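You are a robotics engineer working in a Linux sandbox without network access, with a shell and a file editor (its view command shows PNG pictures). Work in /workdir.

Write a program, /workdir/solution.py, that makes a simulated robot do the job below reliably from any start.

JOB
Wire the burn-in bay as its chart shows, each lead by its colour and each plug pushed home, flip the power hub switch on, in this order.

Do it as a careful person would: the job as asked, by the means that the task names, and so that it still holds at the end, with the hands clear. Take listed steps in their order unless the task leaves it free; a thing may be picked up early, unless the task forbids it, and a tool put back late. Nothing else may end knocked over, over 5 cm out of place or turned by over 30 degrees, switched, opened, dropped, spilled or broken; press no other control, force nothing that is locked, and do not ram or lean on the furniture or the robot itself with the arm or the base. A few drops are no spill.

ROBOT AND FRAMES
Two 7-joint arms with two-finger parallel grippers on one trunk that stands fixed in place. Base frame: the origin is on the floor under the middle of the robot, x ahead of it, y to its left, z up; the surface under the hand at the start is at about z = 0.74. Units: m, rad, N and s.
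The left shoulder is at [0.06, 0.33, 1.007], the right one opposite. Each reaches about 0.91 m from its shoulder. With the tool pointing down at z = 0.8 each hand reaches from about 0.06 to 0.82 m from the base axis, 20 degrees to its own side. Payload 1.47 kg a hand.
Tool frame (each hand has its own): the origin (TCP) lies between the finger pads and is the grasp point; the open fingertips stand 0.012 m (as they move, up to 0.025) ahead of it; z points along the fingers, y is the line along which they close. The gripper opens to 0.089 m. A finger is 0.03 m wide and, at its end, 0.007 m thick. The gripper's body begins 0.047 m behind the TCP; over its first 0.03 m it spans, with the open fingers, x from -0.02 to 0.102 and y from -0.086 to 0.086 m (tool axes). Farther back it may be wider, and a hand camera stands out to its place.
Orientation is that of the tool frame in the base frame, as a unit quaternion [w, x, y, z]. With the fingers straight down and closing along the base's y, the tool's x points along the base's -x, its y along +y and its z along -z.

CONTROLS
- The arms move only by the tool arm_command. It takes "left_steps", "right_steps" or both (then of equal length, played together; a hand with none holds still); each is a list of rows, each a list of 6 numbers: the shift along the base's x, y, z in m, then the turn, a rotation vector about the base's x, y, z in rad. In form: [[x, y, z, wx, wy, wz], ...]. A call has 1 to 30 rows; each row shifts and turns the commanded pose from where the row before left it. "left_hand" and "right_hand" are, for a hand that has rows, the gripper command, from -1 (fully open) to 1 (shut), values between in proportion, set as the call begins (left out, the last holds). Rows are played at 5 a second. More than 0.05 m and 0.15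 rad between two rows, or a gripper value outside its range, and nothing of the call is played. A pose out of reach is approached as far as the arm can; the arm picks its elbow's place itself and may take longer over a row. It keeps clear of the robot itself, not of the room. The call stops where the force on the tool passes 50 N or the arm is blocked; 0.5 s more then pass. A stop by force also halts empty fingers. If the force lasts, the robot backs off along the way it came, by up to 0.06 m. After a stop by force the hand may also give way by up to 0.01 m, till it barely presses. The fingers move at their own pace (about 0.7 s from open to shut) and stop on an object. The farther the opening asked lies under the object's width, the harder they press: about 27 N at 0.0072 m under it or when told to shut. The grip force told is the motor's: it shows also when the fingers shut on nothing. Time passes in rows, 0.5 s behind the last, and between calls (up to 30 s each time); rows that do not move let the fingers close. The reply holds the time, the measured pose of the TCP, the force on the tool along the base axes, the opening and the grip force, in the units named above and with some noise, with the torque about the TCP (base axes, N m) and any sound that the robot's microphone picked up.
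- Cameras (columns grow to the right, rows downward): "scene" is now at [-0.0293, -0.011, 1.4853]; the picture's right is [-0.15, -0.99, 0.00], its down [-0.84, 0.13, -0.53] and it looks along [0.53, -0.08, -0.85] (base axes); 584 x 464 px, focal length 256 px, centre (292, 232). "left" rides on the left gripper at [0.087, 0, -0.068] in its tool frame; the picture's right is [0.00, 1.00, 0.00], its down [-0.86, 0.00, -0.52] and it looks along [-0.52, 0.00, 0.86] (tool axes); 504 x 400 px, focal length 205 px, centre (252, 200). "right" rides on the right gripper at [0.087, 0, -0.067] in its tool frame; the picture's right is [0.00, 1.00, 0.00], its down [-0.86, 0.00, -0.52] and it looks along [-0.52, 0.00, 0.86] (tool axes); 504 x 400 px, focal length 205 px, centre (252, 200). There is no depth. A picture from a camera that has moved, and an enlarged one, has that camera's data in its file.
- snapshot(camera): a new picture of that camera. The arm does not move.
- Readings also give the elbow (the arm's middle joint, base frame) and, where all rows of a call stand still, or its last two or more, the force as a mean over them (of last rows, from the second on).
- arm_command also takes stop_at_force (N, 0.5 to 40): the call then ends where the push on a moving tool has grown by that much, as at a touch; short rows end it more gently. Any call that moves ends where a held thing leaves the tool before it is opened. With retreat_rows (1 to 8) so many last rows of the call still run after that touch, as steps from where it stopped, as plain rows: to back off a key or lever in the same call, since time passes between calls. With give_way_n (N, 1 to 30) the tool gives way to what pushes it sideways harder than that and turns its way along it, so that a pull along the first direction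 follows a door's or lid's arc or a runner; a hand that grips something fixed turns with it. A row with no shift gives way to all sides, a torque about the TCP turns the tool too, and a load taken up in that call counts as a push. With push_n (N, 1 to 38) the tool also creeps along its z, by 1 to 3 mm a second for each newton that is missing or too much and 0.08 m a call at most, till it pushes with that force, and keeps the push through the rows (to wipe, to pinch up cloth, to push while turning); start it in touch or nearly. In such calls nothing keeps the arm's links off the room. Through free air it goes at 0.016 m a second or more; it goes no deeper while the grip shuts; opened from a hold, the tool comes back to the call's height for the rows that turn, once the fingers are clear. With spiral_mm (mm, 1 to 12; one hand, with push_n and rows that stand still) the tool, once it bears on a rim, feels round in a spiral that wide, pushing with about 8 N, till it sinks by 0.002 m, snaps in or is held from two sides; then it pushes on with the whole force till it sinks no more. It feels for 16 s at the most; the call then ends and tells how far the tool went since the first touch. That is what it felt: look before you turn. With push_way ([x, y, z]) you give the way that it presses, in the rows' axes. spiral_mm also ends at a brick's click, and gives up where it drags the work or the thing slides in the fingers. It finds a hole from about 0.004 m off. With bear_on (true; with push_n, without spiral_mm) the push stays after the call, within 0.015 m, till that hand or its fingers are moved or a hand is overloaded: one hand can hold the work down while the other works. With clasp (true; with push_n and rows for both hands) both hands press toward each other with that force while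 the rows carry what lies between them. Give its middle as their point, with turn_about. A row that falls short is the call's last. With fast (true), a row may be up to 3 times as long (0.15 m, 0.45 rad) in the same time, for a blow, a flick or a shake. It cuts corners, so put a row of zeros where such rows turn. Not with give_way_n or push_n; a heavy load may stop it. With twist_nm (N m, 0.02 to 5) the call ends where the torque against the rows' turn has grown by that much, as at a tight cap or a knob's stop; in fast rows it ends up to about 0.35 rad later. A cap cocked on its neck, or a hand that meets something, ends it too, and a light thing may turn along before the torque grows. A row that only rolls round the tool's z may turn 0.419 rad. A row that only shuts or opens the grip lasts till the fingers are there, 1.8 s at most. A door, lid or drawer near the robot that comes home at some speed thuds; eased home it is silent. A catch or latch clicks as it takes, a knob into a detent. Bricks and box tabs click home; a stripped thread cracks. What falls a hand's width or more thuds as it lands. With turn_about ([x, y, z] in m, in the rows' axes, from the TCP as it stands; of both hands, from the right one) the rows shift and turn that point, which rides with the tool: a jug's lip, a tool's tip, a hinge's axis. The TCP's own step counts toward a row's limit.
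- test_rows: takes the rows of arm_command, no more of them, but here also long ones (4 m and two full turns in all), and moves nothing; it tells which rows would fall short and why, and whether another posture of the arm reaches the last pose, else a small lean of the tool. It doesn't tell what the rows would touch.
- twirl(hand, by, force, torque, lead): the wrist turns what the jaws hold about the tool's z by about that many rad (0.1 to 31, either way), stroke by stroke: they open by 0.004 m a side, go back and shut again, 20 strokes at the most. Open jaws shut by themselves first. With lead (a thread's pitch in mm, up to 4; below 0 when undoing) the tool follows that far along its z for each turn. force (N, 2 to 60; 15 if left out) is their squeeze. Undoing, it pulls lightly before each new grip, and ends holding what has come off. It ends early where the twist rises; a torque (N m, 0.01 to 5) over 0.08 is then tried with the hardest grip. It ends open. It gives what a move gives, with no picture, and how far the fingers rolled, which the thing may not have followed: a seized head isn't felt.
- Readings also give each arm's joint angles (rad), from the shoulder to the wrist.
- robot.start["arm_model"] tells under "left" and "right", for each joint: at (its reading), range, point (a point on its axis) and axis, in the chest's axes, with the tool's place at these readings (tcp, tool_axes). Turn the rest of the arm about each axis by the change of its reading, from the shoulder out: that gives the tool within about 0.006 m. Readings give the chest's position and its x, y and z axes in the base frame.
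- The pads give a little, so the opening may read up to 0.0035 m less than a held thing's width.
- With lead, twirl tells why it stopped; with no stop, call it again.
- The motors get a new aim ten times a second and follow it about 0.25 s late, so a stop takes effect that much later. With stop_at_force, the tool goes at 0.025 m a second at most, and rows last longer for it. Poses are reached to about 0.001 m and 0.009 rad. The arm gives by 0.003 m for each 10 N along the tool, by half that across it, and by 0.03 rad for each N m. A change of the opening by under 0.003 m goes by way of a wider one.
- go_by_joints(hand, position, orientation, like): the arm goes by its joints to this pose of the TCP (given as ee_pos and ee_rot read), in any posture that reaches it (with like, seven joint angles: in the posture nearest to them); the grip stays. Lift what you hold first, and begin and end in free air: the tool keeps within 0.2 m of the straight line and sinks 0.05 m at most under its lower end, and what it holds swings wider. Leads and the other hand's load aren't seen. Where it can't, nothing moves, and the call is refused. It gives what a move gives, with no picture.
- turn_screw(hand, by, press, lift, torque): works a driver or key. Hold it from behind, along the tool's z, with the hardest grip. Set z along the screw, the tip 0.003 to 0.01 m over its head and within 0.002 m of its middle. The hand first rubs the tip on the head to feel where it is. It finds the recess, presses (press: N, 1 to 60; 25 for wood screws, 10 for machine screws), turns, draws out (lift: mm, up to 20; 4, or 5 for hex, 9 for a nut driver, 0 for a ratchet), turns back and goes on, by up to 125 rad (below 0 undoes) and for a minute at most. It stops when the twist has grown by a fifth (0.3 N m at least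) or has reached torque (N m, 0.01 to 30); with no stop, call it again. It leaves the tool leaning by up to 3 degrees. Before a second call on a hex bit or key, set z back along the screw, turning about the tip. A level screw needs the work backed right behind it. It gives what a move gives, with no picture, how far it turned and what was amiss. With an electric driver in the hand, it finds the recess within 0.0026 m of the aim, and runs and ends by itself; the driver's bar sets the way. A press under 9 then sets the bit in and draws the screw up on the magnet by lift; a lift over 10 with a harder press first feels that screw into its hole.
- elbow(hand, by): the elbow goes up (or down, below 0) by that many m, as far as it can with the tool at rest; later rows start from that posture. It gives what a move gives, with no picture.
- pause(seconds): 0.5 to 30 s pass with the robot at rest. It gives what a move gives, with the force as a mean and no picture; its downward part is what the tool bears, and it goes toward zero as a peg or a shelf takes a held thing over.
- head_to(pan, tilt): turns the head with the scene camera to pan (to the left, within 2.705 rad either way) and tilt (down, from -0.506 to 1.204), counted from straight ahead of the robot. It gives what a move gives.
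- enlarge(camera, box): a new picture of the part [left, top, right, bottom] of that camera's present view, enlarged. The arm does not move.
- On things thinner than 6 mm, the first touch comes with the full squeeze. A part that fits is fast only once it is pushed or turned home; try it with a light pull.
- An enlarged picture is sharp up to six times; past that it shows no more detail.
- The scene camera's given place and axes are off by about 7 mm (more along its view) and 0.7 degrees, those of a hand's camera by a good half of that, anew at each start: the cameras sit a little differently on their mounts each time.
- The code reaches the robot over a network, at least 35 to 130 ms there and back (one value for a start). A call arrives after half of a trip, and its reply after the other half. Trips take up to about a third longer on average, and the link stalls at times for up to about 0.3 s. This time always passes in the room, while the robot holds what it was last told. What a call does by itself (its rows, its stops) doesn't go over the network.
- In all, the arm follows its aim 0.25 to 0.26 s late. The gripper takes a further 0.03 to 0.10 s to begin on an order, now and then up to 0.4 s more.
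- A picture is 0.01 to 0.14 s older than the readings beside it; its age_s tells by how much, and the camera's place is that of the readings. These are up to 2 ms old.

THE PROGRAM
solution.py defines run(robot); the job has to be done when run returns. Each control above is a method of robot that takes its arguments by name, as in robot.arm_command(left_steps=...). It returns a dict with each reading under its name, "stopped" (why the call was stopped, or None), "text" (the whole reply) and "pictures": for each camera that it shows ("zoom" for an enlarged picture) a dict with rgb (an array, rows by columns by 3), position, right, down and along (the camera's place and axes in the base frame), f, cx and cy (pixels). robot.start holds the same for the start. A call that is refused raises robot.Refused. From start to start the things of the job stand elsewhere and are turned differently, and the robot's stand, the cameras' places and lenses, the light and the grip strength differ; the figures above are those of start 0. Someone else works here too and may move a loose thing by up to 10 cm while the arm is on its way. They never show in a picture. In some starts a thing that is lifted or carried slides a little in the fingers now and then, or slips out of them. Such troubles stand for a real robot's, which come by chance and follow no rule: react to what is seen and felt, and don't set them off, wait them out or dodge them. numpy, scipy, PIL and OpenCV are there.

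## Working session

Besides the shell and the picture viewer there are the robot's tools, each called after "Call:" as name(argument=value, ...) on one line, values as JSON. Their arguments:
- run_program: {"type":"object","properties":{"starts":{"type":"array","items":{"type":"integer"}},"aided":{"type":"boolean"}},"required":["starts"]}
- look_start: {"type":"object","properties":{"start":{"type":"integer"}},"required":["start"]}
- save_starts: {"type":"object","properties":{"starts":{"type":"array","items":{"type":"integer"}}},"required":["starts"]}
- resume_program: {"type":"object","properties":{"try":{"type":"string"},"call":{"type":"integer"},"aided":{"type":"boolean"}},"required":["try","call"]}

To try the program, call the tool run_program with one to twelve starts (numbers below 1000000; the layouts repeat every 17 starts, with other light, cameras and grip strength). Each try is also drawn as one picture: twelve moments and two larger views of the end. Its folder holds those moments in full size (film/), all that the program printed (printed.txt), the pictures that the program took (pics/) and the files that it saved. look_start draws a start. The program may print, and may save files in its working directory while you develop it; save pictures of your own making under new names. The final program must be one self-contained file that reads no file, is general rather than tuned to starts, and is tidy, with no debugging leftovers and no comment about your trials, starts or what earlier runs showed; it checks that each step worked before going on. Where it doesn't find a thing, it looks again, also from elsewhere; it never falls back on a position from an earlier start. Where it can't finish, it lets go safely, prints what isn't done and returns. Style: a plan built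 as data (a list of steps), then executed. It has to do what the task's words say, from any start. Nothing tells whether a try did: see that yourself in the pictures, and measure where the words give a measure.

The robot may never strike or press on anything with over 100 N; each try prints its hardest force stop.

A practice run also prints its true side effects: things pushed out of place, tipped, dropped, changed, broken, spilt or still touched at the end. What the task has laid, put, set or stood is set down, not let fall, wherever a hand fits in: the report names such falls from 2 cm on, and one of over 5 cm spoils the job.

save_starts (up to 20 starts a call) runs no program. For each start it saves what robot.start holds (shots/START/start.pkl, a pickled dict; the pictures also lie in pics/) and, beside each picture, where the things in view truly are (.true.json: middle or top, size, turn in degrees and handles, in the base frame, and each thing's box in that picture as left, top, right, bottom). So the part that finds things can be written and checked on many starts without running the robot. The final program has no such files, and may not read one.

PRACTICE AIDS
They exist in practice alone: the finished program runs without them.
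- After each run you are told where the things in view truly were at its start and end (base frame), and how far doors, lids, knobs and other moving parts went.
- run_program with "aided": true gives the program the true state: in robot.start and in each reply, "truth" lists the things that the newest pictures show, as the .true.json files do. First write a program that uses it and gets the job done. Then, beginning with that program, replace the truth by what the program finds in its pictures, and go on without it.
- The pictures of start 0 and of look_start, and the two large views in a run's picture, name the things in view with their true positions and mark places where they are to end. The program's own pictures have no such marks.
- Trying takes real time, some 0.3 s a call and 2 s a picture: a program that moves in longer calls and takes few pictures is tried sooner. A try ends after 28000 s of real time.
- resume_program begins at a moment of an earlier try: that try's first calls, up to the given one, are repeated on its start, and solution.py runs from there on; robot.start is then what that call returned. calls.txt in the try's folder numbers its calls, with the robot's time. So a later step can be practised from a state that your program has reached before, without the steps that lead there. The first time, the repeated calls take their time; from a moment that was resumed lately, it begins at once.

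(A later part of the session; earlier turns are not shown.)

```bash
cd /workdir && sed -n 1,330p dev/src/d_job.py
```

```text
# --------------------------------------------------------------------------------- the job

HEAD_POSES = ((-0.15, 0.95), (0.25, 0.9), (-0.5, 0.9), (0.0, 0.65), (0.7, 0.8), (-0.9, 0.8))
# Views of the sockets for a hand camera: the hand's yaw and forward tilt, the view's heading.
CALIBRATION_VIEWS = ((2.5, 0.2, -0.45), (1.2, 0.45, -0.2), (-1.2, 0.45, 0.2), (-2.5, 0.2, 0.45))
CALIBRATION_SPOT = {"left": 0.2, "right": 0.03}

# Heights over the bench: of the TCP, and of the fingertips as they close.
TRAVEL_HEIGHT, LOOK_HEIGHT, CARRY_HEIGHT, GRIP_HEIGHT = 0.19, 0.12, 0.070, FINGER_REACH + 0.0015
AT_PLUG, AT_CABLE, OVER_CABLE = 0.0015, 0.0005, CABLE + 0.0003
# Near the devices the hand may lean away from them by these angles.
PLUG_LEANS, CABLE_LEANS = np.radians([0, 5, 10]), np.radians([0, 5])
STAND_OFF = 0.11  # a carried plug is turned and lined up this far from the sockets
SNAG_FORCE = 5.0  # less than it takes to pull a seated plug out
TRIES = 16

LIFTING_LENGTH = 0.15  # a plug on a longer piece of cable is dragged, not lifted

# A hold on a cable: the length and the points from the plug to there, its frame, the arm, and
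# whether the plug is to be lifted by it.
Pinch = namedtuple("Pinch", "length points frame arm lifted")


def shifted(frame, forward, left=0.0):
    return frame @ Frame([forward, left, 0], np.eye(3))


@lru_cache(maxsize=None)
def gripper_points(opening):
    """Points on the outside of the fingers and under the gripper's body, in the hand's frame."""
    heights, outward, half_width = FINGER_OUTLINE.T
    fingers = [(share * np.interp(z, heights, half_width), side * (opening / 2 + np.interp(z, heights, outward)), z)
               for z in np.linspace(heights[0], heights[-1], 46) for share in (-1, 0, 1) for side in (-1, 1)]
    return np.r_[fingers, box_corners(np.linspace(-0.03, 0.102, 11), np.linspace(-0.07, 0.07, 11), [0.047])]


def dragged(points, goal):
    """Where the first link of a chain of points ends up when its last point is drawn to a goal."""
    links, chain = np.linalg.norm(np.diff(points, axis=0), axis=1), points.copy()
    for chain[-1] in np.linspace(points[-1], goal, 8):
        for index in reversed(range(len(links))):
            link = chain[index] - chain[index + 1]
            chain[index] = chain[index + 1] + link * min(1.0, links[index] / (np.linalg.norm(link) + 1e-9))
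    return Frame(chain[0], turn(np.arctan2(*(chain[0] - chain[1])[1::-1])))


class Job:
    """What is known of the bay, and the steps that wire it."""

    def __init__(self, robot):
        self.rig = Rig(robot)
        self.arms = list(self.rig.arms.values())
        self.bay, self.bench, self.sightings, self.wiring = None, (BENCH_GUESS, 0.01), [], {}
        self.head_pose, self.seated, self.setbacks, self.lifts, self.draws = HEAD_POSES[0], {}, [], 0, 0

    @property
    def level(self):
        return self.bay.origin[2] - SOCKET_HEIGHT

    def over(self, place, height):
        return np.array([place[0], place[1], self.level + height])

    def home(self, socket):
        """The frame of a plug that is home in a socket."""
        return self.bay @ Frame(socket_place(socket), np.eye(3))

    def clear_hands(self):
        for arm in self.arms:
            if self.bay:
                arm.rise(self.level + TRAVEL_HEIGHT)
            arm.park()

    def aim_head(self, pose):
        self.rig.call("head_to", pan=pose[0], tilt=pose[1])
        return self.rig.snapshot("scene")

    def hover(self, arm, place, yaw, opening):
        """Brings the upright hand to rest over a place."""
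        for other in self.arms:
            if other is not arm:
                other.park()
        arm.rise(self.level + TRAVEL_HEIGHT)
        if not (arm.travel(self.over(place, TRAVEL_HEIGHT), [yaw, 0, 0], [self.over(place, GRIP_HEIGHT)])
                and arm.move(self.over(place, LOOK_HEIGHT), gap=opening, rest=3)):
            raise Trouble("the hand did not get there")

    def survey(self):
        self.clear_hands()
        corners = self.bay.out(box_corners((0.0, -0.38), (0.47, -0.32), [-SOCKET_HEIGHT]))
        return BenchMap(self.rig.close_up("scene", corners), self.bay, self.seated)

    def look_down(self, arm, frame, xs, ys):
        picture = self.rig.close_up(arm.side, frame.out(box_corners(xs, ys, [0])))
        return BenchMap(picture, self.bay, self.seated)

    # ------------------------------------------------------------------ finding one's way

    def sight(self, picture, bay, depth_range):
        """Adds the sockets that a picture shows to the calibration. False if too few fit."""
        depths = np.arange(-depth_range, depth_range + 0.001, 0.006)
        found = find_sockets(picture, match_socket_row(picture, bay, depths, 0.03, 0.04)[1], 0.003)
        if len(found) < (9 if picture.camera == "scene" else 4):
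            return False
        bay, errors, misses = adjust(self.sightings + [(picture, found)], bay, self.rig.errors, self.bench)
        if max(misses) > 0.0012:
            return False
        self.sightings.append((picture, found))
        self.bay, self.rig.errors = bay, errors
        return True

    def find_bay(self):
        self.clear_hands()
        for pose in HEAD_POSES:
            for guess in bay_guesses(self.aim_head(pose)):
                row = self.rig.close_up("scene", guess.out([[0, 0.44, 0], [0, -0.22, 0]]))
                if self.sight(row, guess, 0.0):
                    self.head_pose = pose
                    return
        raise Trouble("no row of sockets is in sight")

    def read_wiring(self):
        poses = [self.head_pose] + list(HEAD_POSES)
        for pose in poses:
            view = self.aim_head(pose)
            for pixels in blobs(picture_blue(view), 60):
                middle = view.on_level(pixels.mean(0), self.level + 0.18)
                if self.bay.into(middle)[0] > 0.05:
                    around = middle + self.bay.axes[:, 1] * [[0.25], [-0.27]]
                    self.wiring = dict(read_chart(self.rig.close_up("scene", around)) or ())
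                    if self.wiring:
                        self.aim_head(self.head_pose)
                        return
        raise Trouble("the chart cannot be read")

    def calibrate(self, side):
        """Finds how a hand's camera sits, from views of the sockets with the hand turned."""
        arm, good = self.rig.arms[side], set()
        arm.move(gap=0.0)
        for (along, distance), view in product(((0.0, 0.23), (-0.06, 0.26), (0.05, 0.21)), CALIBRATION_VIEWS):
            yaw, tilt, look = view
            target = self.bay.out([0, CALIBRATION_SPOT[side] + along, 0])
            ahead = (self.bay.yaw + arm.bearing(target)) / 2
            axes = turn(ahead, -tilt) @ turn(yaw)
            place = target - turn(ahead + look, 0.85)[:, 0] * distance - axes @ self.rig.mounts[side].origin
            place[2] = max(place[2], self.level + 0.15)
            if view not in good and arm.travel(place, angles_of(axes)) and arm.move(rest=3):
                picture = self.rig.close_up(side, target + self.bay.axes[:, 1] * [[0.15], [-0.15]])
                if self.sight(picture, self.bay, 0.012 if good else 0.036):
                    good.add(view)
        self.clear_hands()
        if len(good) < 3:
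            raise Trouble(f"the {side} camera does not see the sockets")

    def feel_bench(self):
        """Touches a bare spot of the bench, which fixes its height and that of the sockets."""
        arm, bench = self.rig.arms["left"], self.survey()
        spots = [shifted(self.bay, x, y) for x, y in product((-0.12, -0.18, -0.24, -0.3), np.arange(0.1, 0.42, 0.03))]
        for spot in sorted(spots, key=lambda spot: bench.area(bench.any, spot, (-0.04, 0.04), (-0.03, 0.03)))[:6]:
            if arm.reaches(spot.origin, spot.yaw):
                self.hover(arm, spot.origin, spot.yaw, 0.012)
                arm.move(self.over(spot.origin, FINGER_REACH + 0.016))
                touched = not arm.move(self.over(spot.origin, FINGER_REACH - 0.006), step=0.001, stop_at_force=3)
                level = arm.hand.origin[2] - FINGER_REACH
                trace("level", touched, level, self.level, arm.read("wrist_force"))
                arm.rise(self.level + LOOK_HEIGHT)
                if touched and abs(level - self.level) < 0.003:
                    self.bench = (level, 0.0001)
                    self.bay, self.rig.errors, _ = adjust(self.sightings, self.bay, self.rig.errors, self.bench)
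                    return
        raise Trouble("the bench is not where the cameras see it")

    # ---------------------------------------------------------------------- choosing a plug

    def fits(self, hand, opening):
        """Whether the hand keeps clear of everything fixed."""
        x, y, z = self.bay.into(hand.out(gripper_points(opening))).T
        solids = [*DEVICES, BOARD, KNOB, SIDE_WALL, *map(seated_solid, self.seated)]
        return not any(np.any((x > xs[0] - 0.002) & (x < xs[1] + 0.002) & (y > ys[0] - 0.002)
                              & (y < ys[1] + 0.002) & (z < zs[1] + 0.001)) for xs, ys, zs in solids)

    def stance(self, grip, opening, height=AT_PLUG, leans=PLUG_LEANS):
        """The most upright frame of the hand that has its fingertips at a grip; None if none fits."""
        for lean in leans:
            axes = turn(grip.yaw, 0, -np.copysign(lean, np.sin(grip.yaw - self.bay.yaw)))
            tips = self.over(grip.origin, max(height, (opening / 2 + FINGER_THICKNESS) * np.sin(lean)))
            hand = Frame(tips + FINGER_REACH * axes[:, 2], axes)
            if self.fits(hand, opening):
                return hand
        return None

    def can_fetch(self, arm, plug, socket, opening):
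        grip = shifted(plug, -GRIP_BACK)
        return (arm.reaches(grip.origin, grip.yaw) and self.stance(grip, opening) is not None
                and arm.reaches(shifted(self.home(socket), -GRIP_BACK).origin, self.bay.yaw))

    def setbacks_at(self, place):
        return sum(np.linalg.norm((place - other)[:2]) < 0.015 for other in self.setbacks)

    def find_plugs(self, colour, shape):
        """Surveys the bench with the head camera, else with a hand camera from several places."""
        bench = self.survey()
        posts = [(arm, self.bay.out([x, y, 0])) for x in (-0.16, -0.3)
                 for arm, ys in zip(self.arms, ((0.36, 0.18), (0.0, -0.16))) for y in ys]
        while True:
            plugs = [found for found in bench.plugs(colour, shape) if self.setbacks_at(found[1].origin) < 6]
            if plugs or not posts:
                return bench, plugs
            arm, place = posts.pop(0)
            self.clear_hands()
            if arm.travel(self.over(place, TRAVEL_HEIGHT), [arm.bearing(place) + 2.6 * arm.sign, 0, 0]):
                arm.move(gap=MAX_GAP, rest=3)
                bench = BenchMap(self.rig.snapshot(arm.side), self.bay, self.seated)

    def forward_pull(self, plug, socket):
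        """How far a plug goes its own way to a socket; that much, its twin is dragged along."""
        return plug.into(self.home(socket).origin)[0]

    def choose(self, bench, colour, plugs, sockets, shape):
        """The handiest of the likely plugs, the socket for it and the arm."""
        likeliest = [plug for _, plug in plugs[:len(sockets)]]
        wired = set(self.seated.values()) - {colour}
        pinned = [plug for plug in likeliest if bench.crossing(wired, colour, shape, plug, 0.12)]

        def cost(choice):
            (score, plug), socket, arm = choice
            twins = [other for other in likeliest if other is not plug]
            on_left = sum(plug.into(twin.origin)[1] for twin in twins) < 0
            crossed = on_left != (socket.along == max(s.along for s in sockets))
            grip = shifted(plug, -GRIP_BACK)
            return (3.0 * (not self.can_fetch(arm, plug, socket, shape.width + 0.006)) + 1.0 * (plug in pinned)
                    + 3.5 * (plug not in likeliest) - 5 * min(score, 1.1) + self.setbacks_at(plug.origin)
                    + 0.4 * crossed + 12 * len(twins) * (self.forward_pull(plug, socket)
                                                         - min(self.forward_pull(plug, s) for s in sockets))
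                    + bench.under_fingers(bench.any, grip, shape.width + 0.008, shape.width + 0.012) / 400
                    + np.linalg.norm(self.home(socket).origin - arm.shoulder))

        (_, plug), socket, arm = min(product(plugs, sockets, self.arms), key=cost)
        return plug, socket, arm

    def look_closely(self, arm, colour, shape, plug):
        """Measures a plug from over it, following it if it has been moved."""
        for _ in range(3):
            self.hover(arm, plug.out([-GRIP_BACK, 0, 0]), plug.yaw, shape.width + 0.012)
            bench = self.look_down(arm, plug, (-0.11, 0.05), (-0.06, 0.06))
            likely = [seen for score, seen in bench.plugs(colour, shape) if score > 0.95]
            for seen in sorted(likely, key=lambda seen: np.linalg.norm(seen.origin - plug.origin)):
                seen, filled = fit_plug(bench.picture, colour, shape, seen, (0.004, 0.004, 0.0005, 0.15, 0.01))
                if filled > 0.85:
                    break
            else:
                self.setbacks += [plug.origin] * 2
                raise Trouble("no plug lies where one seemed to")
            settled = np.linalg.norm(seen.origin - plug.origin) < 0.02 and abs(wrap(seen.yaw - plug.yaw)) < 0.5
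            plug = seen
            if settled or not arm.reaches(plug.origin, plug.yaw):
                break
        return bench, plug

    def plan_grip(self, bench, shape, plug):
        """The hand's frame and opening for taking a plug, with the least under the fingers; or None."""
        grip, options = shifted(plug, -GRIP_BACK), []
        for opening in shape.width + np.array([0.011, 0.006]):
            landed_on, squeezed = (bench.under_fingers(bench.any, grip, shape.width, gap)
                                   for gap in (opening, shape.width))
            hand = self.stance(grip, opening, OVER_CABLE if landed_on + squeezed > 10 else AT_PLUG)
            if hand and bench.under_fingers(bench.bulk, grip, shape.width, opening) < 30:
                options.append((landed_on - 1000 * opening + 100 * abs(angles_of(hand.axes)[2]), hand, opening))
        return min(options, key=lambda option: option[0])[1:] if options else None

    # ---------------------------------------------------------------------- handling a plug

    def land(self, arm, hand, opening):
        """Comes straight down to a frame of the hand, with the fingers open."""
        angles = angles_of(hand.axes)
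        angles[0] = arm.angles[0] + wrap(angles[0] - arm.angles[0])
        arm.move(self.over(hand.origin, LOOK_HEIGHT - 0.03), angles, gap=opening, rest=1)
        arm.spare_wall([(hand.origin, angles)])
        if arm.move(hand.origin + [0, 0, 0.008], step=0.006, stop_at_force=6):
            arm.move(hand.origin, step=0.002, stop_at_force=5)
        on_cable = self.over(hand.origin, max(hand.origin[2] - self.level, FINGER_REACH + OVER_CABLE))
        if arm.hand.origin[2] > on_cable[2] + 0.001 and not arm.move(on_cable, step=0.001, rest=1, stop_at_force=5):
            raise Trouble("the fingers came down on something")

    def lift_off(self, arm):
        """Takes the open fingers up, and shakes off a cable that hangs on them."""
        for _ in range(3):
            start = arm.place
            if arm.rise(self.level + LOOK_HEIGHT, step=0.01, stop_at_force=SNAG_FORCE - 1):
                return
            arm.move(start, step=0.01, stop_at_force=SNAG_FORCE)
            arm.move(gap=arm.gap + 0.008, rest=3)

    def put_down(self, arm):
        """Lowers whatever the fingers hold onto the bench, and opens them too wide for a bent cable to stick."""
        if not arm.parked and arm.read("finger_force") > 8:
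            if arm.gap > 0.001 and arm.place[2] > self.level + GRIP_HEIGHT:
                arm.move(self.over(arm.place, GRIP_HEIGHT), step=0.004, stop_at_force=4)
            arm.move(gap=arm.gap + 0.008, rest=3)
            arm.shift([0, 0, 0.012], step=0.006, stop_at_force=SNAG_FORCE)
            arm.move(gap=next((gap for gap in (0.05, 0.035, 0.025) if self.fits(arm.hand, gap)), None), rest=4)
        self.lift_off(arm)

    def in_fingers(self, arm, colour, shape, guess, spreads):
        """Measures a plug that lies between the fingers; where it is hard to see, the guess stands."""
        if abs(arm.gap - shape.width) > 0.0017:
            raise Trouble("the plug is not between the fingers")
        picture = self.rig.close_up(arm.side, guess.out(box_corners((-0.04, 0.02), (-0.02, 0.02), [0])))
        fingers = [arm.hand.out(box_corners((-FINGER_WIDTH / 2, FINGER_WIDTH / 2),
                                            (side * (arm.gap / 2 - 0.0007), side * 0.03), (-FINGER_REACH, 0.01)))
                   for side in (-1, 1)]
        seen, filled = fit_plug(picture, colour, shape, guess, spreads, fingers)
        change = guess.inverse() @ seen
        trace("hold", change.origin * 1000, np.degrees(angles_of(change.axes)), filled)
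        return seen if filled > 0.75 else guess

    def grasp(self, arm, shape, plug, hand, opening):
        """Closes the fingers on a plug; returns its frame in the hand."""
        self.land(arm, hand, opening)
        arm.move(gap=0.0, rest=4)
        if arm.gap > shape.width + 0.0017 and arm.place[2] < self.level + FINGER_REACH + CABLE:
            arm.move(gap=opening + 0.006, rest=2)
            arm.move(self.over(arm.place, FINGER_REACH + OVER_CABLE), rest=1)
            arm.move(gap=0.0, rest=4)
        held = Frame(arm.hand.into(plug.origin) * [1, 0, 1], np.eye(3))
        trace("grasped", arm.gap, held.origin * 1000)
        if abs(arm.gap - shape.width) > 0.0017:
            raise Trouble("the fingers do not hold the plug squarely")
        return held
```

```bash
cd /workdir && sed -n 330,700p dev/src/d_job.py
```

```text
        return held

    def carry(self, arm, socket, height):
        """Takes the held plug low over the bench to a place in front of its socket; returns the way back."""
        lifted, square = self.over(arm.place, CARRY_HEIGHT), np.array([self.bay.yaw, 0, 0])
        out = self.bay.out(np.minimum(self.bay.into(lifted), [-STAND_OFF, np.inf, np.inf]))
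        ready, home = self.bay.out([[-STAND_OFF, socket.along, height], [-GRIP_BACK, socket.along, height]])
        route = [(lifted, arm.angles), (out, arm.angles), ((out + ready) / 2, (arm.angles + square) / 2),
                 (ready, square)]
        onward = [(home, square), (self.over(home, TRAVEL_HEIGHT), square)]
        if not arm.follow(route, onward, step=0.01, stop_at_force=SNAG_FORCE):
            raise Trouble("the plug was held back or lost on the way")
        arm.move(rest=2)
        return route[:0:-1]

    def bring_down(self, arm, route):
        """Takes what the fingers hold along a route, at whose end it is going to be put down."""
        place, angles = route[-1]
        onward = [(self.over(place, height), angles) for height in (GRIP_HEIGHT, TRAVEL_HEIGHT)]
        arm.follow(route, onward, step=0.01, stop_at_force=SNAG_FORCE)

    def snaps_in(self, arm, spiral):
        """Pushes the held plug toward the devices, feeling round for its socket."""
        heard = len(self.rig.sounds)
        arm.move(rest=4, push_n=18, push_way=floats(self.bay.axes[:, 0]), spiral_mm=spiral)
        return any("snap" in sound for sound in self.rig.sounds[heard:])

    def insert(self, arm, shape, held, socket):
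        """Feels the held plug into its socket and pushes. Whether it snapped in."""
        way = self.bay.axes[:, 0]
        for spiral, pitch in ((4, 0.0), (8, -angles_of(held.axes)[1])):
            angles = [self.bay.yaw, pitch, 0]
            home = self.bay.out([shape.tip, socket.along, 0]) - turn(*angles) @ held.out([shape.tip, 0, 0])
            if not arm.move(home - way * (shape.tip + 0.006), angles, step=0.01, rest=1, stop_at_force=8):
                arm.shift(-way * 0.003)
            arm.move(home + way * 0.005, step=0.002, stop_at_force=6)
            trace("touch", (arm.hand.origin - home) * 1000, arm.read("elbow"))
            snapped = self.snaps_in(arm, spiral)
            trace("pushed", (arm.hand.origin - home) * 1000, snapped)
            if not snapped and (home - arm.hand.origin) @ way < shape.tip / 2:
                arm.move(gap=shape.width + 0.004, rest=3)
                arm.move(gap=0.0, rest=4)
                snapped = self.snaps_in(arm, 2)
                trace("again", (arm.hand.origin - home) * 1000, snapped)
            if snapped:
                return True
            arm.shift(-way * (shape.tip + 0.005), step=0.003)
        return False

    def push_home(self, arm, socket):
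        """Takes a square hold on the rear of a plug in its socket, pushes it to the stop and lets go."""
        shape, home = SHAPES[socket.kind], self.home(socket)
        x, y, _ = home.into(arm.place)
        grip = home.out([min(x, -GRIP_BACK) - 0.003, y, GRIP_HEIGHT - shape.height / 2])
        arm.move(gap=shape.width + 0.009, rest=3)
        arm.move(grip, [home.yaw, 0, 0], step=0.002, stop_at_force=SNAG_FORCE)
        arm.move(gap=0.0, rest=4)
        before = arm.hand.origin
        arm.shift(0.02 * home.axes[:, 0], step=0.001, stop_at_force=16)
        trace("home", home.into(before) * 1000, (arm.hand.origin - before) * 1000, arm.gap, arm.read("wrist_force"))
        arm.move(gap=shape.width + 0.009, rest=3)
        arm.shift(-0.002 * home.axes[:, 0])
        self.lift_off(arm)

    def fetch(self, arm, colour, shape, plug, socket, grip):
        """Picks a plug up and seats it."""
        held = self.grasp(arm, shape, plug, *grip)
        way_back = self.carry(arm, socket, -held.origin[2])
        seen = self.in_fingers(arm, colour, shape, arm.hand @ held, (0.002, 0.0005, 0.002, 0.01, 0.1))
        if not self.insert(arm, shape, arm.hand.inverse() @ seen, socket):
            self.bring_down(arm, way_back)
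            raise Trouble("the plug did not snap in")
        self.seated[socket] = colour
        self.push_home(arm, socket)

    # -------------------------------------------------------------- freeing a plug by its cable

    def pinches(self, bench, colour, plug, ends, least):
        """Places to pinch a plug's cable at least so far from the plug, the best first.

        Where the cable cannot be followed from the plug, it is taken up from its other end.
        """
        count = int(self.cable_length(colour) / TRACE_STEP) - 20
        points, found = bench.trace(colour, plug)[:count], []
        for end in ends:
            if end is not plug:
                points = np.r_[points, bench.trace(colour, end)[20:20 + count - len(points)][::-1]]
        for index in range(4, len(points) - 3):
            way = points[index - 3] - points[index + 3]
            grip = Frame(points[index], turn(np.arctan2(way[1], way[0])))
            length = TRACE_STEP * index + BOOT + BODY
            chain = np.r_[[self.over(plug.origin, CABLE / 2)], points[index % 8:index + 1:8]]
            crowding = max(0.0, bench.area(bench.any, grip, (-0.017, 0.017), (-0.017, 0.017)) - 190)
            doubt = (length + (crowding + bench.under_fingers(bench.any, grip, 0.009, 0.014)) / 500
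                     + 0.05 * self.setbacks_at(grip.origin)
                     + 0.2 * (1 - bench.values(bench.masks[colour], points[index - 3:index + 4]).mean()))
            for arm, flip in product(self.arms, (0, np.pi)):
                hold = grip @ Frame(np.zeros(3), turn(flip))
                if (length > least and arm.reaches(hold.origin, hold.yaw)
                        and self.stance(hold, 0.02, AT_CABLE, CABLE_LEANS)):
                    found.append((doubt + 0.01 * abs(arm.wrist(hold.origin, hold.yaw))
                                  + 0.1 * np.linalg.norm(hold.origin - arm.shoulder),
                                  Pinch(length, chain, hold, arm, not least and length < LIFTING_LENGTH)))
        return [pinch for _, pinch in sorted(found, key=lambda option: option[0])]

    def laying_place(self, bench, colour, plug, pinch, least):
        """Where to take a pinched cable so that its plug comes to lie in the open, at least so far off."""
        arm, start, options = pinch.arm, pinch.frame, []
        clutter = cv2.blur(bench.any if pinch.lifted else np.maximum(bench.others(colour), bench.bulk), (51, 51))
        yaw = arm.bearing(start.origin) + arm.wrist(start.origin, start.yaw)
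        for x, y, swing in product(np.arange(-0.28, -0.07 if pinch.lifted else -0.15, 0.02),
                                   np.arange(-0.25, 0.45, 0.03),
                                   np.arange(-3, 4) * np.pi / 8 if pinch.lifted else [0.0]):
            goal = Frame(self.over(self.bay.out([x, y, 0]), CABLE / 2), turn(yaw + swing))
            if arm.reaches(goal.origin, goal.yaw) and abs(yaw + swing - arm.bearing(goal.origin)) < np.pi:
                end = goal @ start.inverse() @ plug if pinch.lifted else dragged(pinch.points, goal.origin)
                depth, along, _ = self.bay.into(end.out([-BODY / 2, 0, 0]))
                reach = max([np.hypot(x, y - anchor.along) for anchor in self.anchors(colour)], default=0.0)
                cost = (np.linalg.norm(goal.origin - start.origin) + 0.1 * abs(swing)
                        + 4 * bench.values(clutter, end.out([[-BODY / 2, 0, 0]]))[0]
                        + 5 * max(0.0, least - np.linalg.norm(end.origin - plug.origin))
                        + 5 * max(0.0, reach + pinch.length - self.cable_length(colour))
                        + 3 * max(0.0, abs(depth + 0.18) - 0.09) + 3 * max(0.0, abs(along - 0.12) - 0.29)
                        + 0.03 * abs(wrap(end.yaw - self.bay.yaw)) + 0.1 * self.setbacks_at(end.origin))
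                options.append((cost, goal, end))
        best = [(cost + 0.3 * (not any(self.can_fetch(other, end, socket, 0.05)
                                       for other in self.arms for socket in self.vacancies(colour))), goal)
                for cost, goal, end in sorted(options, key=lambda option: option[0])[:60]
                if self.stance(goal, 0.02, leans=[0.0])]
        return min(best, key=lambda option: option[0])[1] if best else None

    def pinch_cable(self, colour, pinch):
        """Measures the cable from over it and closes the fingers on it."""
        arm, options = pinch.arm, []
        self.setbacks.append(pinch.frame.origin)
        self.hover(arm, pinch.frame.origin, pinch.frame.yaw, 0.016)
        close = self.look_down(arm, pinch.frame, (-0.04, 0.04), (-0.05, 0.05))
        for offset, opening in product(np.arange(-0.012, 0.0121, 0.001), (0.014, 0.022)):
            grip = shifted(pinch.frame, 0, offset)
            held = close.area(close.masks[colour], grip, (-0.012, 0.012), (-0.003, 0.003))
            hand = self.stance(grip, opening, AT_CABLE, CABLE_LEANS)
            if hand and held > 40:
                options.append((5 * close.under_fingers(close.any, grip, 0.0, opening) - held
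                                + 1000 * (opening + abs(offset)), hand, opening))
        if not options:
            raise Trouble("the cable is not where it was")
        self.land(arm, *min(options, key=lambda option: option[0])[1:])
        arm.move(gap=0.0, rest=4)
        trace("pinch", arm.gap, arm.hand.origin, np.degrees(arm.angles[2]), min(o[0] for o in options))
        if not 0.002 < arm.gap < CABLE + 0.0015:
            raise Trouble("the fingers do not hold the cable alone")

    def tow(self, bench, colour, plug, ends, least=0.0):
        """Takes a plug into the open by its cable: lifted clear and laid down trailing, or dragged.

        With a least length, that much of the lead is drawn out from under what lies over it.
        False if the cable offers no hold.
        """
        for pinch in self.pinches(bench, colour, plug, ends, least)[:8]:
            goal = self.laying_place(bench, colour, plug, pinch, max(least, 0.04))
            if goal:
                break
        else:
            return False
        arm, start = pinch.arm, pinch.frame
        trace("tow", pinch.length, pinch.lifted, self.bay.into(start.origin), np.degrees(start.yaw), arm.side, self.bay.into(goal.origin), np.degrees(goal.yaw))
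        self.pinch_cable(colour, pinch)
        lift = 0.9 * pinch.length if pinch.lifted else 0.03
        toward = start.into(plug.origin) * [1, 1, 0] if pinch.lifted else np.zeros(3)
        angles = np.array([arm.angles[0] + wrap(goal.yaw - start.yaw), 0, 0])
        route = [(self.over(arm.place, GRIP_HEIGHT + lift), arm.angles)]
        route += [(self.over(goal.out(ahead * toward), GRIP_HEIGHT + share * lift), angles)
                  for ahead, share in ((0.5, 1.0), (0.15, 0.55))]
        self.bring_down(arm, route + [(self.over(goal.origin, GRIP_HEIGHT + 0.006), angles)])
        return True

    def straddle(self, socket, depth):
        """Comes down with open fingers round the plug in a socket, which is so deep in; returns the arm."""
        shape, home = SHAPES[socket.kind], self.home(socket)
        grip = home.out([min(depth, 0.0) - GRIP_BACK, 0, GRIP_HEIGHT - shape.height / 2])
        arm = min(self.arms, key=lambda arm: np.linalg.norm(grip - arm.shoulder))
        self.hover(arm, grip, home.yaw, shape.width + 0.022)
        if not arm.move(grip, step=0.004, stop_at_force=4):
            raise Trouble("the fingers came down on something")
        return arm

    def draw_out(self, socket):
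        """Unplugs a lead that lies bunched by the devices, and draws it out across the bench."""
        arm, side = self.straddle(socket, 0.0), np.sign(BLUE_BOX["along"] - socket.along)
        arm.move(gap=0.0, rest=4)
        if not arm.shift(-0.025 * self.bay.axes[:, 0], step=0.002, stop_at_force=20):
            raise Trouble("the plug does not come out")
        del self.seated[socket]
        self.setbacks, self.lifts = [], 0
        stops = [self.bay.out([x, socket.along + side * y, 0]) for x, y in ((-STAND_OFF, 0), (-0.2, 0.08), (-0.25, 0.25))]
        self.bring_down(arm, [(self.over(place, CARRY_HEIGHT), np.array([self.bay.yaw + side * yaw, 0, 0]))
                              for place, yaw in zip(stops, (0.5, 1.7, 1.7))])

    # ------------------------------------------------------------------------ wiring a lead

    def cable_length(self, colour):
        first, second = self.wiring[colour]
        return abs(first.along - second.along) + LEAD_SLACK

    def anchors(self, colour):
        return [socket for socket, seated in self.seated.items() if seated == colour]

    def vacancies(self, colour):
        return [socket for socket in self.wiring[colour] if socket not in self.seated]

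    def stranded(self, colour, twin, socket):
        """Whether a plug would stay too near the devices once the other end is in this socket."""
        span = np.linalg.norm(shifted(self.home(socket), -STAND_OFF).origin - twin.origin)
        return span < 0.75 * self.cable_length(colour) and not self.stance(shifted(twin, -GRIP_BACK), 0.024)

    def barriers(self, colour, socket):
        """The wired leads that this lead has to cross over on the way out to a socket of its own."""
        def inside(other, end):
            return min(s.along for s in self.wiring[other]) < end.along < max(s.along for s in self.wiring[other])

        return [other for other in set(self.seated.values()) - {colour}
                if not inside(other, socket) and any(inside(other, end) for end in self.wiring[colour])]

    def plug_in(self, colour, bench, plugs):
        """Seats one more plug of a lead, or else makes one easier to get at."""
        sockets = self.vacancies(colour)
        shape, loose = SHAPES[sockets[0].kind], [plug for _, plug in plugs[:len(sockets)]]
        ends = loose + [self.home(socket) for socket in self.anchors(colour)]
        plug, socket, arm = self.choose(bench, colour, plugs, sockets, shape)
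        setbacks = self.setbacks_at(plug.origin)
        trace(colour, len(plugs), self.bay.into(plug.origin), np.degrees(plug.yaw), socket.name, arm.side, setbacks)
        for twin in loose:
            if twin is not plug and len(sockets) > 1 and self.lifts < 2 and self.stranded(colour, twin, socket):
                self.lifts += 1
                if self.tow(bench, colour, twin, ends):
                    return
        self.setbacks.append(plug.origin)
        if setbacks % 2 or not self.can_fetch(arm, plug, socket, shape.width):
            if not self.tow(bench, colour, plug, ends) and setbacks and self.anchors(colour):
                self.draw_out(*self.anchors(colour))
            return
        close, seen = self.look_closely(arm, colour, shape, plug)
        grip = self.plan_grip(close, shape, seen)
        crossed = max(close.crossing(set(HUES) - {colour}, colour, shape, seen, 0.0),
                      close.crossing(self.barriers(colour, socket), colour, shape, seen, 0.07))
        trace("seen", seen.origin, np.degrees(seen.yaw), grip and np.array([grip[1], grip[0].origin[2] - self.level, np.degrees(angles_of(grip[0].axes)[2])]), crossed)
        if crossed and self.draws < 2:
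            self.draws += 1
            if self.tow(bench, colour, plug, ends, crossed + 0.02):
                return
        if not (grip and arm.reaches(grip[0].origin, grip[0].yaw)):
            raise Trouble("the hand cannot get at the plug")
        self.fetch(arm, colour, shape, seen, socket, grip)

    def attempt(self, what, action, *arguments):
        """Tries an action, and leaves the fingers empty and off the bench whatever comes of it."""
        try:
            action(*arguments)
        except Trouble as trouble:
            print(f"{what}: {trouble}")
        for arm in self.arms:
            self.put_down(arm)

    def wire(self, colour):
        self.setbacks, self.lifts, self.draws = [], 0, 0
        for _ in range(TRIES):
            empty = self.vacancies(colour)
            bench, plugs = self.find_plugs(colour, SHAPES[empty[0].kind]) if empty else (None, [])
            if not plugs:
                return
            self.attempt(f"{colour} lead", self.plug_in, colour, bench, plugs)

    def plug_at(self, socket):
        """The frame of a socket's plug, counted from its home; None if it is not in the socket."""
        home = self.home(socket)
        picture = self.rig.close_up("scene", home.out(box_corners((-0.05, 0.01), (-0.03, 0.03), [0])))
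        seen, filled = fit_plug(picture, self.seated[socket], SHAPES[socket.kind], home,
                                (0.004, 0.002, 0.0002, 0.15, 0.02))
        trace("check", socket.name, home.into(seen.origin) * 1000, np.degrees((home.inverse() @ seen).yaw), filled)
        return home.inverse() @ seen if filled > 0.6 else None

    def press_in(self, socket, loose):
        self.push_home(self.straddle(socket, loose.origin[0]), socket)

    def check_wiring(self):
        """Looks at every plug, and puts right those that are not home."""
        pressed = set()
        for repairs_left in (3, 2, 1, 0):
            self.clear_hands()
            plugs = {socket: self.plug_at(socket) for socket in self.seated}
            self.seated = {socket: self.seated[socket] for socket, plug in plugs.items() if plug}
            loose = [socket for socket in self.seated
                     if max(-plugs[socket].origin[0] / 0.0012, abs(plugs[socket].yaw) / 0.12)
                     > (1.7 if socket in pressed else 1.0)]
            faulty = [colour for colour, ends in self.wiring.items()
                      if any(socket in loose or socket not in self.seated for socket in ends)]
            if not faulty:
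                return
            if repairs_left:
                for socket in loose:
                    self.attempt(socket.name, self.press_in, socket, plugs[socket])
                    pressed.add(socket)
                for colour in faulty:
                    self.wire(colour)
        raise Trouble(f"not every plug is home ({', '.join(faulty)})")

    # --------------------------------------------------------------------------- the switch

    def knob_shift(self):
        """How far the red knob stands from OFF toward ON."""
        knob = Frame(self.bay.out(KNOB_OFF), self.bay.axes)
        picture = self.rig.close_up("scene", knob.out(box_corners((-0.03, 0.03), (-0.05, 0.04), [0])))
        ys = np.arange(-0.035, 0.02, 0.0005)
        red = picture.sample(plane_grid(knob, [0, 1, 0], [1, 0, 0], ys, np.arange(-0.015, 0.015, 0.0005)),
                             Colours(picture).lead("red")).sum(0)
        trace("knob", red.sum(), -red @ ys / red.sum())
        if red.sum() < 200:
            raise Trouble("the knob is not in sight")
        return -red @ ys / red.sum()

    def switch_on(self):
        arm, shift = self.rig.arms["right"], self.knob_shift()
        for force in (8, 15, 25):
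            beside = KNOB_OFF + [0, (KNOB_THICKNESS + FINGER_WIDTH) / 2, FINGER_REACH - 0.004]
            start = self.bay.out(beside + [0, 0.008 - shift, 0])
            self.hover(arm, start, self.bay.yaw - np.pi / 2, 0.0)
            if arm.move(start, step=0.004, stop_at_force=5):
                arm.move(self.bay.out(beside - [0, KNOB_TRAVEL + 0.003, 0]), step=0.002, stop_at_force=force)
                trace("switch", self.bay.into(arm.hand.origin) - beside, self.rig.sounds[-2:], arm.read("wrist_force"))
                arm.shift(self.bay.axes[:, 1] * 0.005)
            self.clear_hands()
            shift = self.knob_shift()
            if shift > KNOB_TRAVEL - 0.003:
                return
        raise Trouble("the knob does not go to ON")


Step = namedtuple("Step", "name action arguments")
PLAN = [
    Step("find the bay", Job.find_bay, ()),
    Step("read the chart", Job.read_wiring, ()),
    *[Step(f"calibrate the {side} camera", Job.calibrate, (side,)) for side in ("right", "left")],
    Step("feel the bench's height", Job.feel_bench, ()),
    *[Step(f"wire the {colour} lead", Job.wire, (colour,)) for colour in HUES],
    Step("check that every plug is home", Job.check_wiring, ()),
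    Step("switch the power hub on", Job.switch_on, ()),
]


def run(robot):
    job = Job(robot)
    for index, step in enumerate(PLAN):
        try:
            step.action(job, *step.arguments)
        except Trouble as trouble:
            print(f"Stopped: {trouble}. Not done: {'; '.join(s.name for s in PLAN[index:])}.")
            break
    else:
        print("The bay is wired and the power hub is on.")
    job.clear_hands()
```

```bash
cd /workdir && cat dev/src/c_see.py; cat dev/debug.py dev/build.sh dev/brief2.sh
```

```text
# ------------------------------------------------------------------------------- the chart

def panel_corners(pixels):
    """The lower left and lower right corner of a filled quadrilateral, and its height."""
    hull = cv2.convexHull(pixels.astype(np.float32))
    corners = cv2.approxPolyDP(hull, 0.04 * cv2.arcLength(hull, True), True)[:, 0]
    if len(corners) != 4:
        return None
    corners = corners[np.argsort(corners[:, 1])]
    left, right = sorted(corners[2:], key=lambda corner: corner[0])
    return left, right, corners[2:].mean(0) - corners[:2].mean(0)


def assign_crossings(crossings):
    """Matches the places where lines leave the drawn devices to the sockets above them.

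    Places are in widths of the blue panel from its middle; the drawing is to scale.
    """
    places = np.array([place for place, _ in crossings])
    drawn = np.array([BLUE_BOX["along"] - socket.along for socket in SOCKETS]) / CHART_PANEL_WIDTH
    fits = []
    for choice in combinations(range(len(SOCKETS)), len(crossings)):
        x, t = np.r_[drawn[list(choice)], -0.5, 0.5], np.r_[places, -0.5, 0.5]
        terms = np.stack([x, np.ones_like(x), x * t], 1)
        fits.append((np.abs(terms @ np.linalg.lstsq(terms, t, rcond=None)[0] - t).max(), choice))
    miss, choice = min(fits)
    wiring = {}
    for index, (_, colour) in zip(choice, crossings):
        wiring.setdefault(colour, []).append(SOCKETS[index])
    if miss < 0.06 and all(a.kind == b.kind for a, b in wiring.values()):
        return tuple((colour, tuple(wiring[colour])) for colour in HUES if colour in wiring)
    return None


def read_chart(picture):
    """Reads (colour, its two sockets) for each lead from the chart's drawing, or None."""
    colours = Colours(picture)
    lines = {colour: colours.lead(colour) for colour in HUES}
    for pixels in blobs(colours.blue(), 600)[:4]:
        panel = panel_corners(pixels)
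        if panel is None:
            continue
        left, right, down = panel
        places, votes = np.arange(-2.4, 3.0, 0.004), []
        for below, slope in product((0.08, 0.12, 0.16), (-0.02, 0.0, 0.02)):
            scan = ((left + right) / 2 + np.outer(places, right - left)
                    + np.outer(below + slope * places, down))
            crossings = []
            for colour, line in lines.items():
                labels, count = ndimage.label(ndimage.map_coordinates(line, scan.T[::-1], order=1) > 0.5)
                runs = [places[labels == i + 1] for i in range(count)]
                crossings += [(run.mean(), colour) for run in runs if 0.02 < np.ptp(run) < 0.15]
            if sorted(colour for _, colour in crossings) == sorted(2 * list(HUES)):
                votes.append(assign_crossings(sorted(crossings)))
        votes = Counter(vote for vote in votes if vote).most_common(1)
        if votes and votes[0][1] >= 3:
            return votes[0][0]
    return None


# ----------------------------------------------------------------------- a plug's outline

def ring(x, half_width, half_height, rounding):
    """Points around a cross-section with rounded corners."""
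    angles = np.arange(16) * np.pi / 8 + np.pi / 16
    y = np.sign(np.cos(angles)) * (half_width - rounding) + 1.015 * rounding * np.cos(angles)
    z = np.sign(np.sin(angles)) * (half_height - rounding) + 1.015 * rounding * np.sin(angles)
    return np.stack([np.full(16, x), y, z], 1)


def plug_parts(shape):
    """The corner points of a plug's body, boot and metal tip, each a convex solid."""
    a, b, c, d = shape.width / 2, shape.height / 2, shape.tip_width / 2, shape.tip_height / 2
    if shape.round:
        body = [ring(x, r, r, r) for x, r in ((0, a - 0.0005), (-0.0005, a), (0.002 - BODY, a),
                                              (-BODY, a - 0.002))]
    else:
        body = [ring(x, a - e, b - e, 0.0012 - e)
                for x, e in ((0, 0.0008), (-0.0008, 0), (0.0008 - BODY, 0), (-BODY, 0.0008))]
    boot = [ring(x, r, r, r) for x, r in ((-BODY, 0.0035), (-BODY - BOOT, 0.0024))]
    tip = [ring(x, c, d, d if shape.round else 0.0002) for x in (0, shape.tip - 0.002)]
    return [np.concatenate(part) for part in (body, boot, tip)]


def outside_by(pixels, corners):
    """How far each pixel lies outside the convex hull of some corners (below 0: inside)."""
    hull = corners[cv2.convexHull(corners.astype(np.float32), returnPoints=False)[:, 0]]
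    edges = np.roll(hull, -1, 0) - hull
    normals = edges[:, ::-1] * [1, -1] / (np.linalg.norm(edges, axis=1, keepdims=True) + 1e-9)
    return (pixels @ normals.T - np.sum(hull * normals, 1)).max(1)


def coverage(colours, colour, deep_shade):
    """How much of each pixel shows a lead's colour, whatever the shading."""
    chroma = colours.chroma * colours.belongs(colour)
    nearby = cv2.dilate(cv2.blur(chroma, (3, 3)), np.ones((5, 5)))
    lit = ramp(chroma / (nearby + 1), 0.2, 0.8) * cv2.dilate(colours.lead(colour), np.ones((3, 3)))
    drift, chroma = (28, colours.chroma * (colours.chroma <= DIM_CHROMA)) if is_warm(colour) else (50, colours.chroma)
    shaded = (ramp(colours.hue_distance(HUES[colour]), drift + 7, drift) * ramp(colours.saturation, 0.85, 0.93)
              * ramp(chroma, 10, 16))
    return np.maximum(lit, shaded * deep_shade)


def fit_plug(picture, colour, shape, guess, spreads, fingers=()):
    """Fits the outline of a plug's body to its colour in a picture, from coarse to fine.

    The spreads (x, y, z, yaw, pitch) tell how far it may be from the guessed frame. Returns
    the frame and the share of the outline that the colour fills. Left out are the fingers'
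    boxes, other leads, the boot, and the metal tip, which mirrors the colour.
    """
    distance = picture.frame.into(guess.origin)[2]
    parts, colours, per_metre = plug_parts(shape), Colours(picture, distance), picture.f / distance
    cover = coverage(colours, colour, deep_shade=bool(fingers))
    spreads, pivot = np.r_[spreads, 0.15], np.array([-GRIP_BACK, 0, 0])
    foreign = np.max([colours.lead(other) for other in HUES if other != colour], 0) * (colours.chroma > DIM_CHROMA)
    usable = 1 - cv2.dilate(cv2.morphologyEx(foreign, cv2.MORPH_OPEN, np.ones((5, 5))), np.ones((3, 3)))
    for corners in fingers:
        picture.blank(usable, corners)
    tip_in_front = guess.into(picture.frame.origin)[0] > 0

    def frame_at(x):
        axes = turn(x[3], x[4])
        return guess @ Frame(x[:3] + pivot - axes @ pivot, axes)

    def outside(x, pixels, part):
        return outside_by(pixels, picture.project(frame_at(x).out(part * [1, 1 + x[5], 1]))) / per_metre

    x = np.zeros(6)
    for softness in (0.002, 0.001, 0.0005, 0.0003):
        blur = max(0.3, 0.4 * softness * per_metre)
        corners = picture.project(frame_at(x).out(parts[0]))
        margin, stride = 4 * softness * per_metre + 3, max(1, int(blur * 1.5))
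        low = np.clip(corners.min(0) - margin, 0, picture.size).astype(int)
        high = np.clip(corners.max(0) + margin, 0, picture.size).astype(int)
        pixels = np.mgrid[low[0]:high[0]:stride, low[1]:high[1]:stride].reshape(2, -1).T
        body, boot, tip = [outside(x, pixels, part) for part in parts]
        pixels = pixels[(body < 3 * softness + 1 / per_metre) & (boot > 0.0003)
                        & ((tip > 0.0003) | ~tip_in_front) & (usable[pixels[:, 1], pixels[:, 0]] > 0.5)]
        if len(pixels) < 30:
            return guess, 0.0
        values = cv2.GaussianBlur(cover, (0, 0), blur)[pixels[:, 1], pixels[:, 0]]

        def misfit(scaled):
            edge = outside(scaled * spreads, pixels, parts[0]) / np.hypot(0.5 * softness, 1 / per_metre)
            return np.r_[(0.5 - 0.5 * np.tanh(edge) - values) * 40 / np.sqrt(len(pixels)), scaled]

        x = least_squares(misfit, x / spreads + 1e-2, diff_step=1e-3, max_nfev=12, ftol=1e-4).x * spreads
    inside = outside(x, pixels, parts[0]) < -softness
    plain = inside.sum() * stride ** 2 > 0.15 * BODY * shape.width * per_metre ** 2 and x[5] > -0.2
    return frame_at(x), values[inside].mean() if plain else 0.0


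# ------------------------------------------------------------------- the leads on the bench

def box_corners(x, y, z):
    return np.array(list(product(x, y, z)), float)


def seated_solid(socket):
    return (-BODY - BOOT, 0.0), (socket.along - 0.011, socket.along + 0.011), (-0.008, 0.008)


@lru_cache(maxsize=None)
def plug_pattern(yaw):
    """Weights, at 1 mm a cell, for a plug seen from above: body filled, tip bare, cable behind."""
    u, v = np.meshgrid(np.arange(-32, 33), np.arange(-32, 33))
    x, y = u * np.cos(yaw) + v * np.sin(yaw), np.abs(v * np.cos(yaw) - u * np.sin(yaw))
    zones = [((np.abs(x) < 13) & (y < 5.5), 1.0), ((x > 17) & (x < 25) & (y < 5), -0.5),
             ((x < -16) & (x > -30) & (y < 1.6), 0.25), ((np.abs(x) < 13) & (y > 10) & (y < 13), -0.15),
             ((x < -18) & (x > -26) & (y > 5) & (y < 8), -0.2)]
    return sum(zone * weight / zone.sum() for zone, weight in zones).astype(np.float32)


class BenchMap:
    """What one picture shows of the leads, as seen from straight above at 1 mm a cell."""

    CELL = 0.001

    def __init__(self, picture, bay, seated):
        self.picture, self.bay = picture, bay
        self.level = bay.origin[2] - SOCKET_HEIGHT
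        self.frame = Frame(bay.out([BENCH_X[0], BENCH_Y[0], 0.005 - SOCKET_HEIGHT]), bay.axes)
        points = plane_grid(self.frame, [1, 0, 0], [0, 1, 0],
                            *[np.arange(0, high - low, self.CELL) for low, high in (BENCH_X, BENCH_Y)])
        colours = Colours(picture, 1.1 * (picture.frame.origin[2] - self.level))
        open_bench = np.ones(picture.rgb.shape[:2], np.float32)
        for solid in DEVICES + [seated_solid(socket) for socket in seated]:
            picture.blank(open_bench, bay.out(box_corners(*solid)))
        bench_value = np.median(colours.value[(colours.saturation < 0.25) & (colours.value > 40)])
        not_wood = open_bench * ramp(cv2.dilate(colours.value, np.ones((3, 3))) / bench_value, 0.5, 0.62)
        picture.blank(not_wood, bay.out(box_corners(*BOARD)))
        self.masks = {colour: picture.sample(points, colours.lead(colour)
                                             * (not_wood if is_warm(colour) else open_bench))
                      for colour in HUES}
        self.any = np.max(list(self.masks.values()), 0)
        solid = ((self.any > 0.8) & (picture.sample(points, colours.saturation) > 0.7)).astype(np.float32)
        self.bulk = cv2.morphologyEx(solid, cv2.MORPH_OPEN, cv2.getStructuringElement(cv2.MORPH_ELLIPSE, (9, 9)))

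    def values(self, layer, points):
        cells = self.frame.into(points)[..., :2] / self.CELL
        return ndimage.map_coordinates(layer, [cells[..., 1], cells[..., 0]], order=1)

    def area(self, layer, frame, xs, ys):
        """The area of a layer within a rectangle of some frame, in square mm."""
        points = plane_grid(frame, [1, 0, 0], [0, 1, 0], np.arange(*xs, self.CELL), np.arange(*ys, self.CELL))
        return float(self.values(layer, points).sum())

    def under_fingers(self, layer, grip, width, opening):
        """The area of a layer on which the fingers would land when taking a thing this wide."""
        inner, outer = max(opening / 2 - 0.001, width / 2 + 0.002), opening / 2 + FINGER_THICKNESS + 0.001
        return sum(self.area(layer, grip, (-FINGER_WIDTH / 2 - 0.002, FINGER_WIDTH / 2 + 0.002), ys)
                   for ys in ((inner, outer), (-outer, -inner)))

    def others(self, colour):
        return np.max([mask for name, mask in self.masks.items() if name != colour], 0)

    def crossing(self, others, colour, shape, plug, length):
        """How far behind its tip these other leads last lie over a plug or this much of its cable."""
        points = np.r_[plug.out(np.outer(np.arange(shape.tip / 2, -BODY - BOOT, -TRACE_STEP), [1, 0, 0])),
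                       self.trace(colour, plug)[:int(length / TRACE_STEP)]]
        points = np.linspace(points[:-1], points[1:], 4, endpoint=False, axis=1).reshape(-1, 3)
        bare = self.values(cv2.dilate(self.masks[colour], np.ones((2, 2))), points) < 0.3
        hits = [np.flatnonzero(bare & (self.values(self.masks[other], points) > 0.7)) for other in others]
        return max([hit[-1] * TRACE_STEP / 4 for hit in hits if len(hit) >= 2], default=0.0)

    def plugs(self, colour, shape):
        """The score and the frame of what may be loose plugs of one colour, the plainest first."""
        mask = self.masks[colour]
        bridged = cv2.morphologyEx(mask, cv2.MORPH_CLOSE, np.ones((9, 9))) * cv2.dilate(self.others(colour), np.ones((3, 3)))
        mask = np.maximum(mask, bridged)
        candidates = []
        for cells in blobs(cv2.blur(mask, (11, 11)) > 0.62, 25):
            candidates += self.best_plugs(mask, cells)
        found = []
        for score, cell, yaw in sorted(candidates, key=lambda candidate: -candidate[0]):
            axes = self.frame.axes @ turn(yaw)
            middle = self.frame.out(np.r_[cell * self.CELL, shape.height / 2 - 0.005])
            offsets = [np.abs(other.into(middle)[:2] + [BODY / 2, 0]) for _, other in found]
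            if score > PLUG_SCORE and all(dx > 0.03 or dy > 0.009 for dx, dy in offsets):
                found.append((score, Frame(middle + axes[:, 0] * BODY / 2, axes)))
        return found

    @staticmethod
    def best_plugs(mask, cells):
        """The score, cell and yaw of the best matches of a plug around some cells."""
        low = cells.min(0) - 4
        high = cells.max(0) + 5
        patch = np.pad(mask, 40)[low[1] + 8:high[1] + 72, low[0] + 8:high[0] + 72]
        yaws = np.arange(72) * np.pi / 36
        scores = [cv2.matchTemplate(patch, plug_pattern(yaw), cv2.TM_CCORR) for yaw in yaws]
        best, which = np.max(scores, 0), np.argmax(scores, 0)
        peaks = np.argwhere(best == ndimage.maximum_filter(best, 7))
        return [(best[row, column], low + [column, row], yaws[which[row, column]]) for row, column in peaks]

    def trace(self, colour, plug):
        """Follows a cable from its plug's boot; returns points on it, a step apart."""
        boot, yaw = self.picture.project(plug.out([-BODY - BOOT, 0, 0])), plug.yaw + np.pi
        point = self.picture.on_level(boot, self.frame.origin[2]) - [0, 0, 0.005 - CABLE / 2]
        layer = cv2.GaussianBlur(np.maximum(self.masks[colour], 0.4 * self.any), (0, 0), 1.2)
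        bends, reach = np.linspace(-0.7, 0.7, 29), np.arange(0.003, 0.0131, 0.002)
        points, lost = [], 0
        while len(points) < 200 and lost < 5:
            ways = np.array([heading(yaw + bend) for bend in bends])
            support = self.values(layer, point + ways[:, None] * reach[:, None]).mean(1)
            best = np.argmax(support - 0.25 * bends ** 2)
            yaw, point = yaw + bends[best], point + TRACE_STEP * ways[best]
            lost = 0 if self.values(self.any, point[None])[0] > 0.3 else lost + 1
            points.append(point)
        return np.array(points[:len(points) - lost]).reshape(-1, 3)




import time as _time, builtins as _b
np.set_printoptions(precision=3, suppress=True, linewidth=200)
_T0=_time.time();_N=[0,0.0];_F=open('trace.txt','w')
def trace(*a):
    _b.print(f"[{_N[0]} {_time.time()-_T0:.0f}s]",*[round(float(x),4) if isinstance(x,(float,np.floating)) else x for x in a],file=_F,flush=True)
def print(*a):
    trace('PRINT',*a)
    if 'lead:' not in a[0]: _b.print(*a)
_call=Rig.call
def _c(self,control,**k):
    r=_call(self,control,**k);_N[0]+=1
    if r.get('stopped') and 'stop_at_force' not in k:
        if 'it sank' not in r['stopped']: trace('STOPPED',control,r['stopped'])
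    elif r.get('stopped') and k['stop_at_force'] not in (6,): trace('stop',k['stop_at_force'],r['stopped'][:90])
    for l in r.get('text','').splitlines():
        if ('heard' in l and 'snap' not in l) or 'leant' in l or 'short' in l: trace('TEXT',l[:200])
    if 'right_elbow' in r and r['right_elbow'][1]<-0.345 and _N[0]>2: trace('ELBOW',control,np.array(r['right_elbow']),np.array(r['right_ee_pos']))
    if 'truth' in r and control in('enlarge',) and k['camera']!='scene':
        a=self.arms[k['camera']]
        for o in r['truth']:
            if o['name'].endswith('plug') and np.linalg.norm((np.array(o['centre'])-a.hand.origin)[:2])<0.02:
                tip={'p':.009,'y':.013,'g':.013}.get(o['name'][0],.01);y=np.radians(o['yaw']+90)
                sh=np.array(o['centre'])+heading(y)*(0.038-tip)/2
                trace('  true',o['name'],sh,round(np.degrees(wrap(y))),o['tilt'],'in hand',a.hand.into(sh)*1000)
    return r
Rig.call=_c
_fb=Job.feel_bench
def _f(self):
    _fb(self)
    trace('bay',np.r_[self.bay.origin,self.bay.yaw]*1000)
    for k,v in self.rig.errors.items(): trace('calib',k,v*1000)
PLAN=[s._replace(action=_f) if s.action is _fb else s for s in PLAN]
cd /workdir && cat dev/src/*.py dev/debug.py > solution.py && python -m py_compile solution.py
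# brief2.sh RUN : only the steps that did not go straight through
sh dev/brief.sh $1 | grep -v "spare\|pinch 0.00[23]\| home \[\|stop 16 " | awk '{ if ($2 ~ /^(purple|yellow|green|red|orange)$/ && $3 ~ /^[0-9]+$/) { held=$0 } else { if (held!="") print held; held=""; print "   " $0 } }' | cut -c1-130
```

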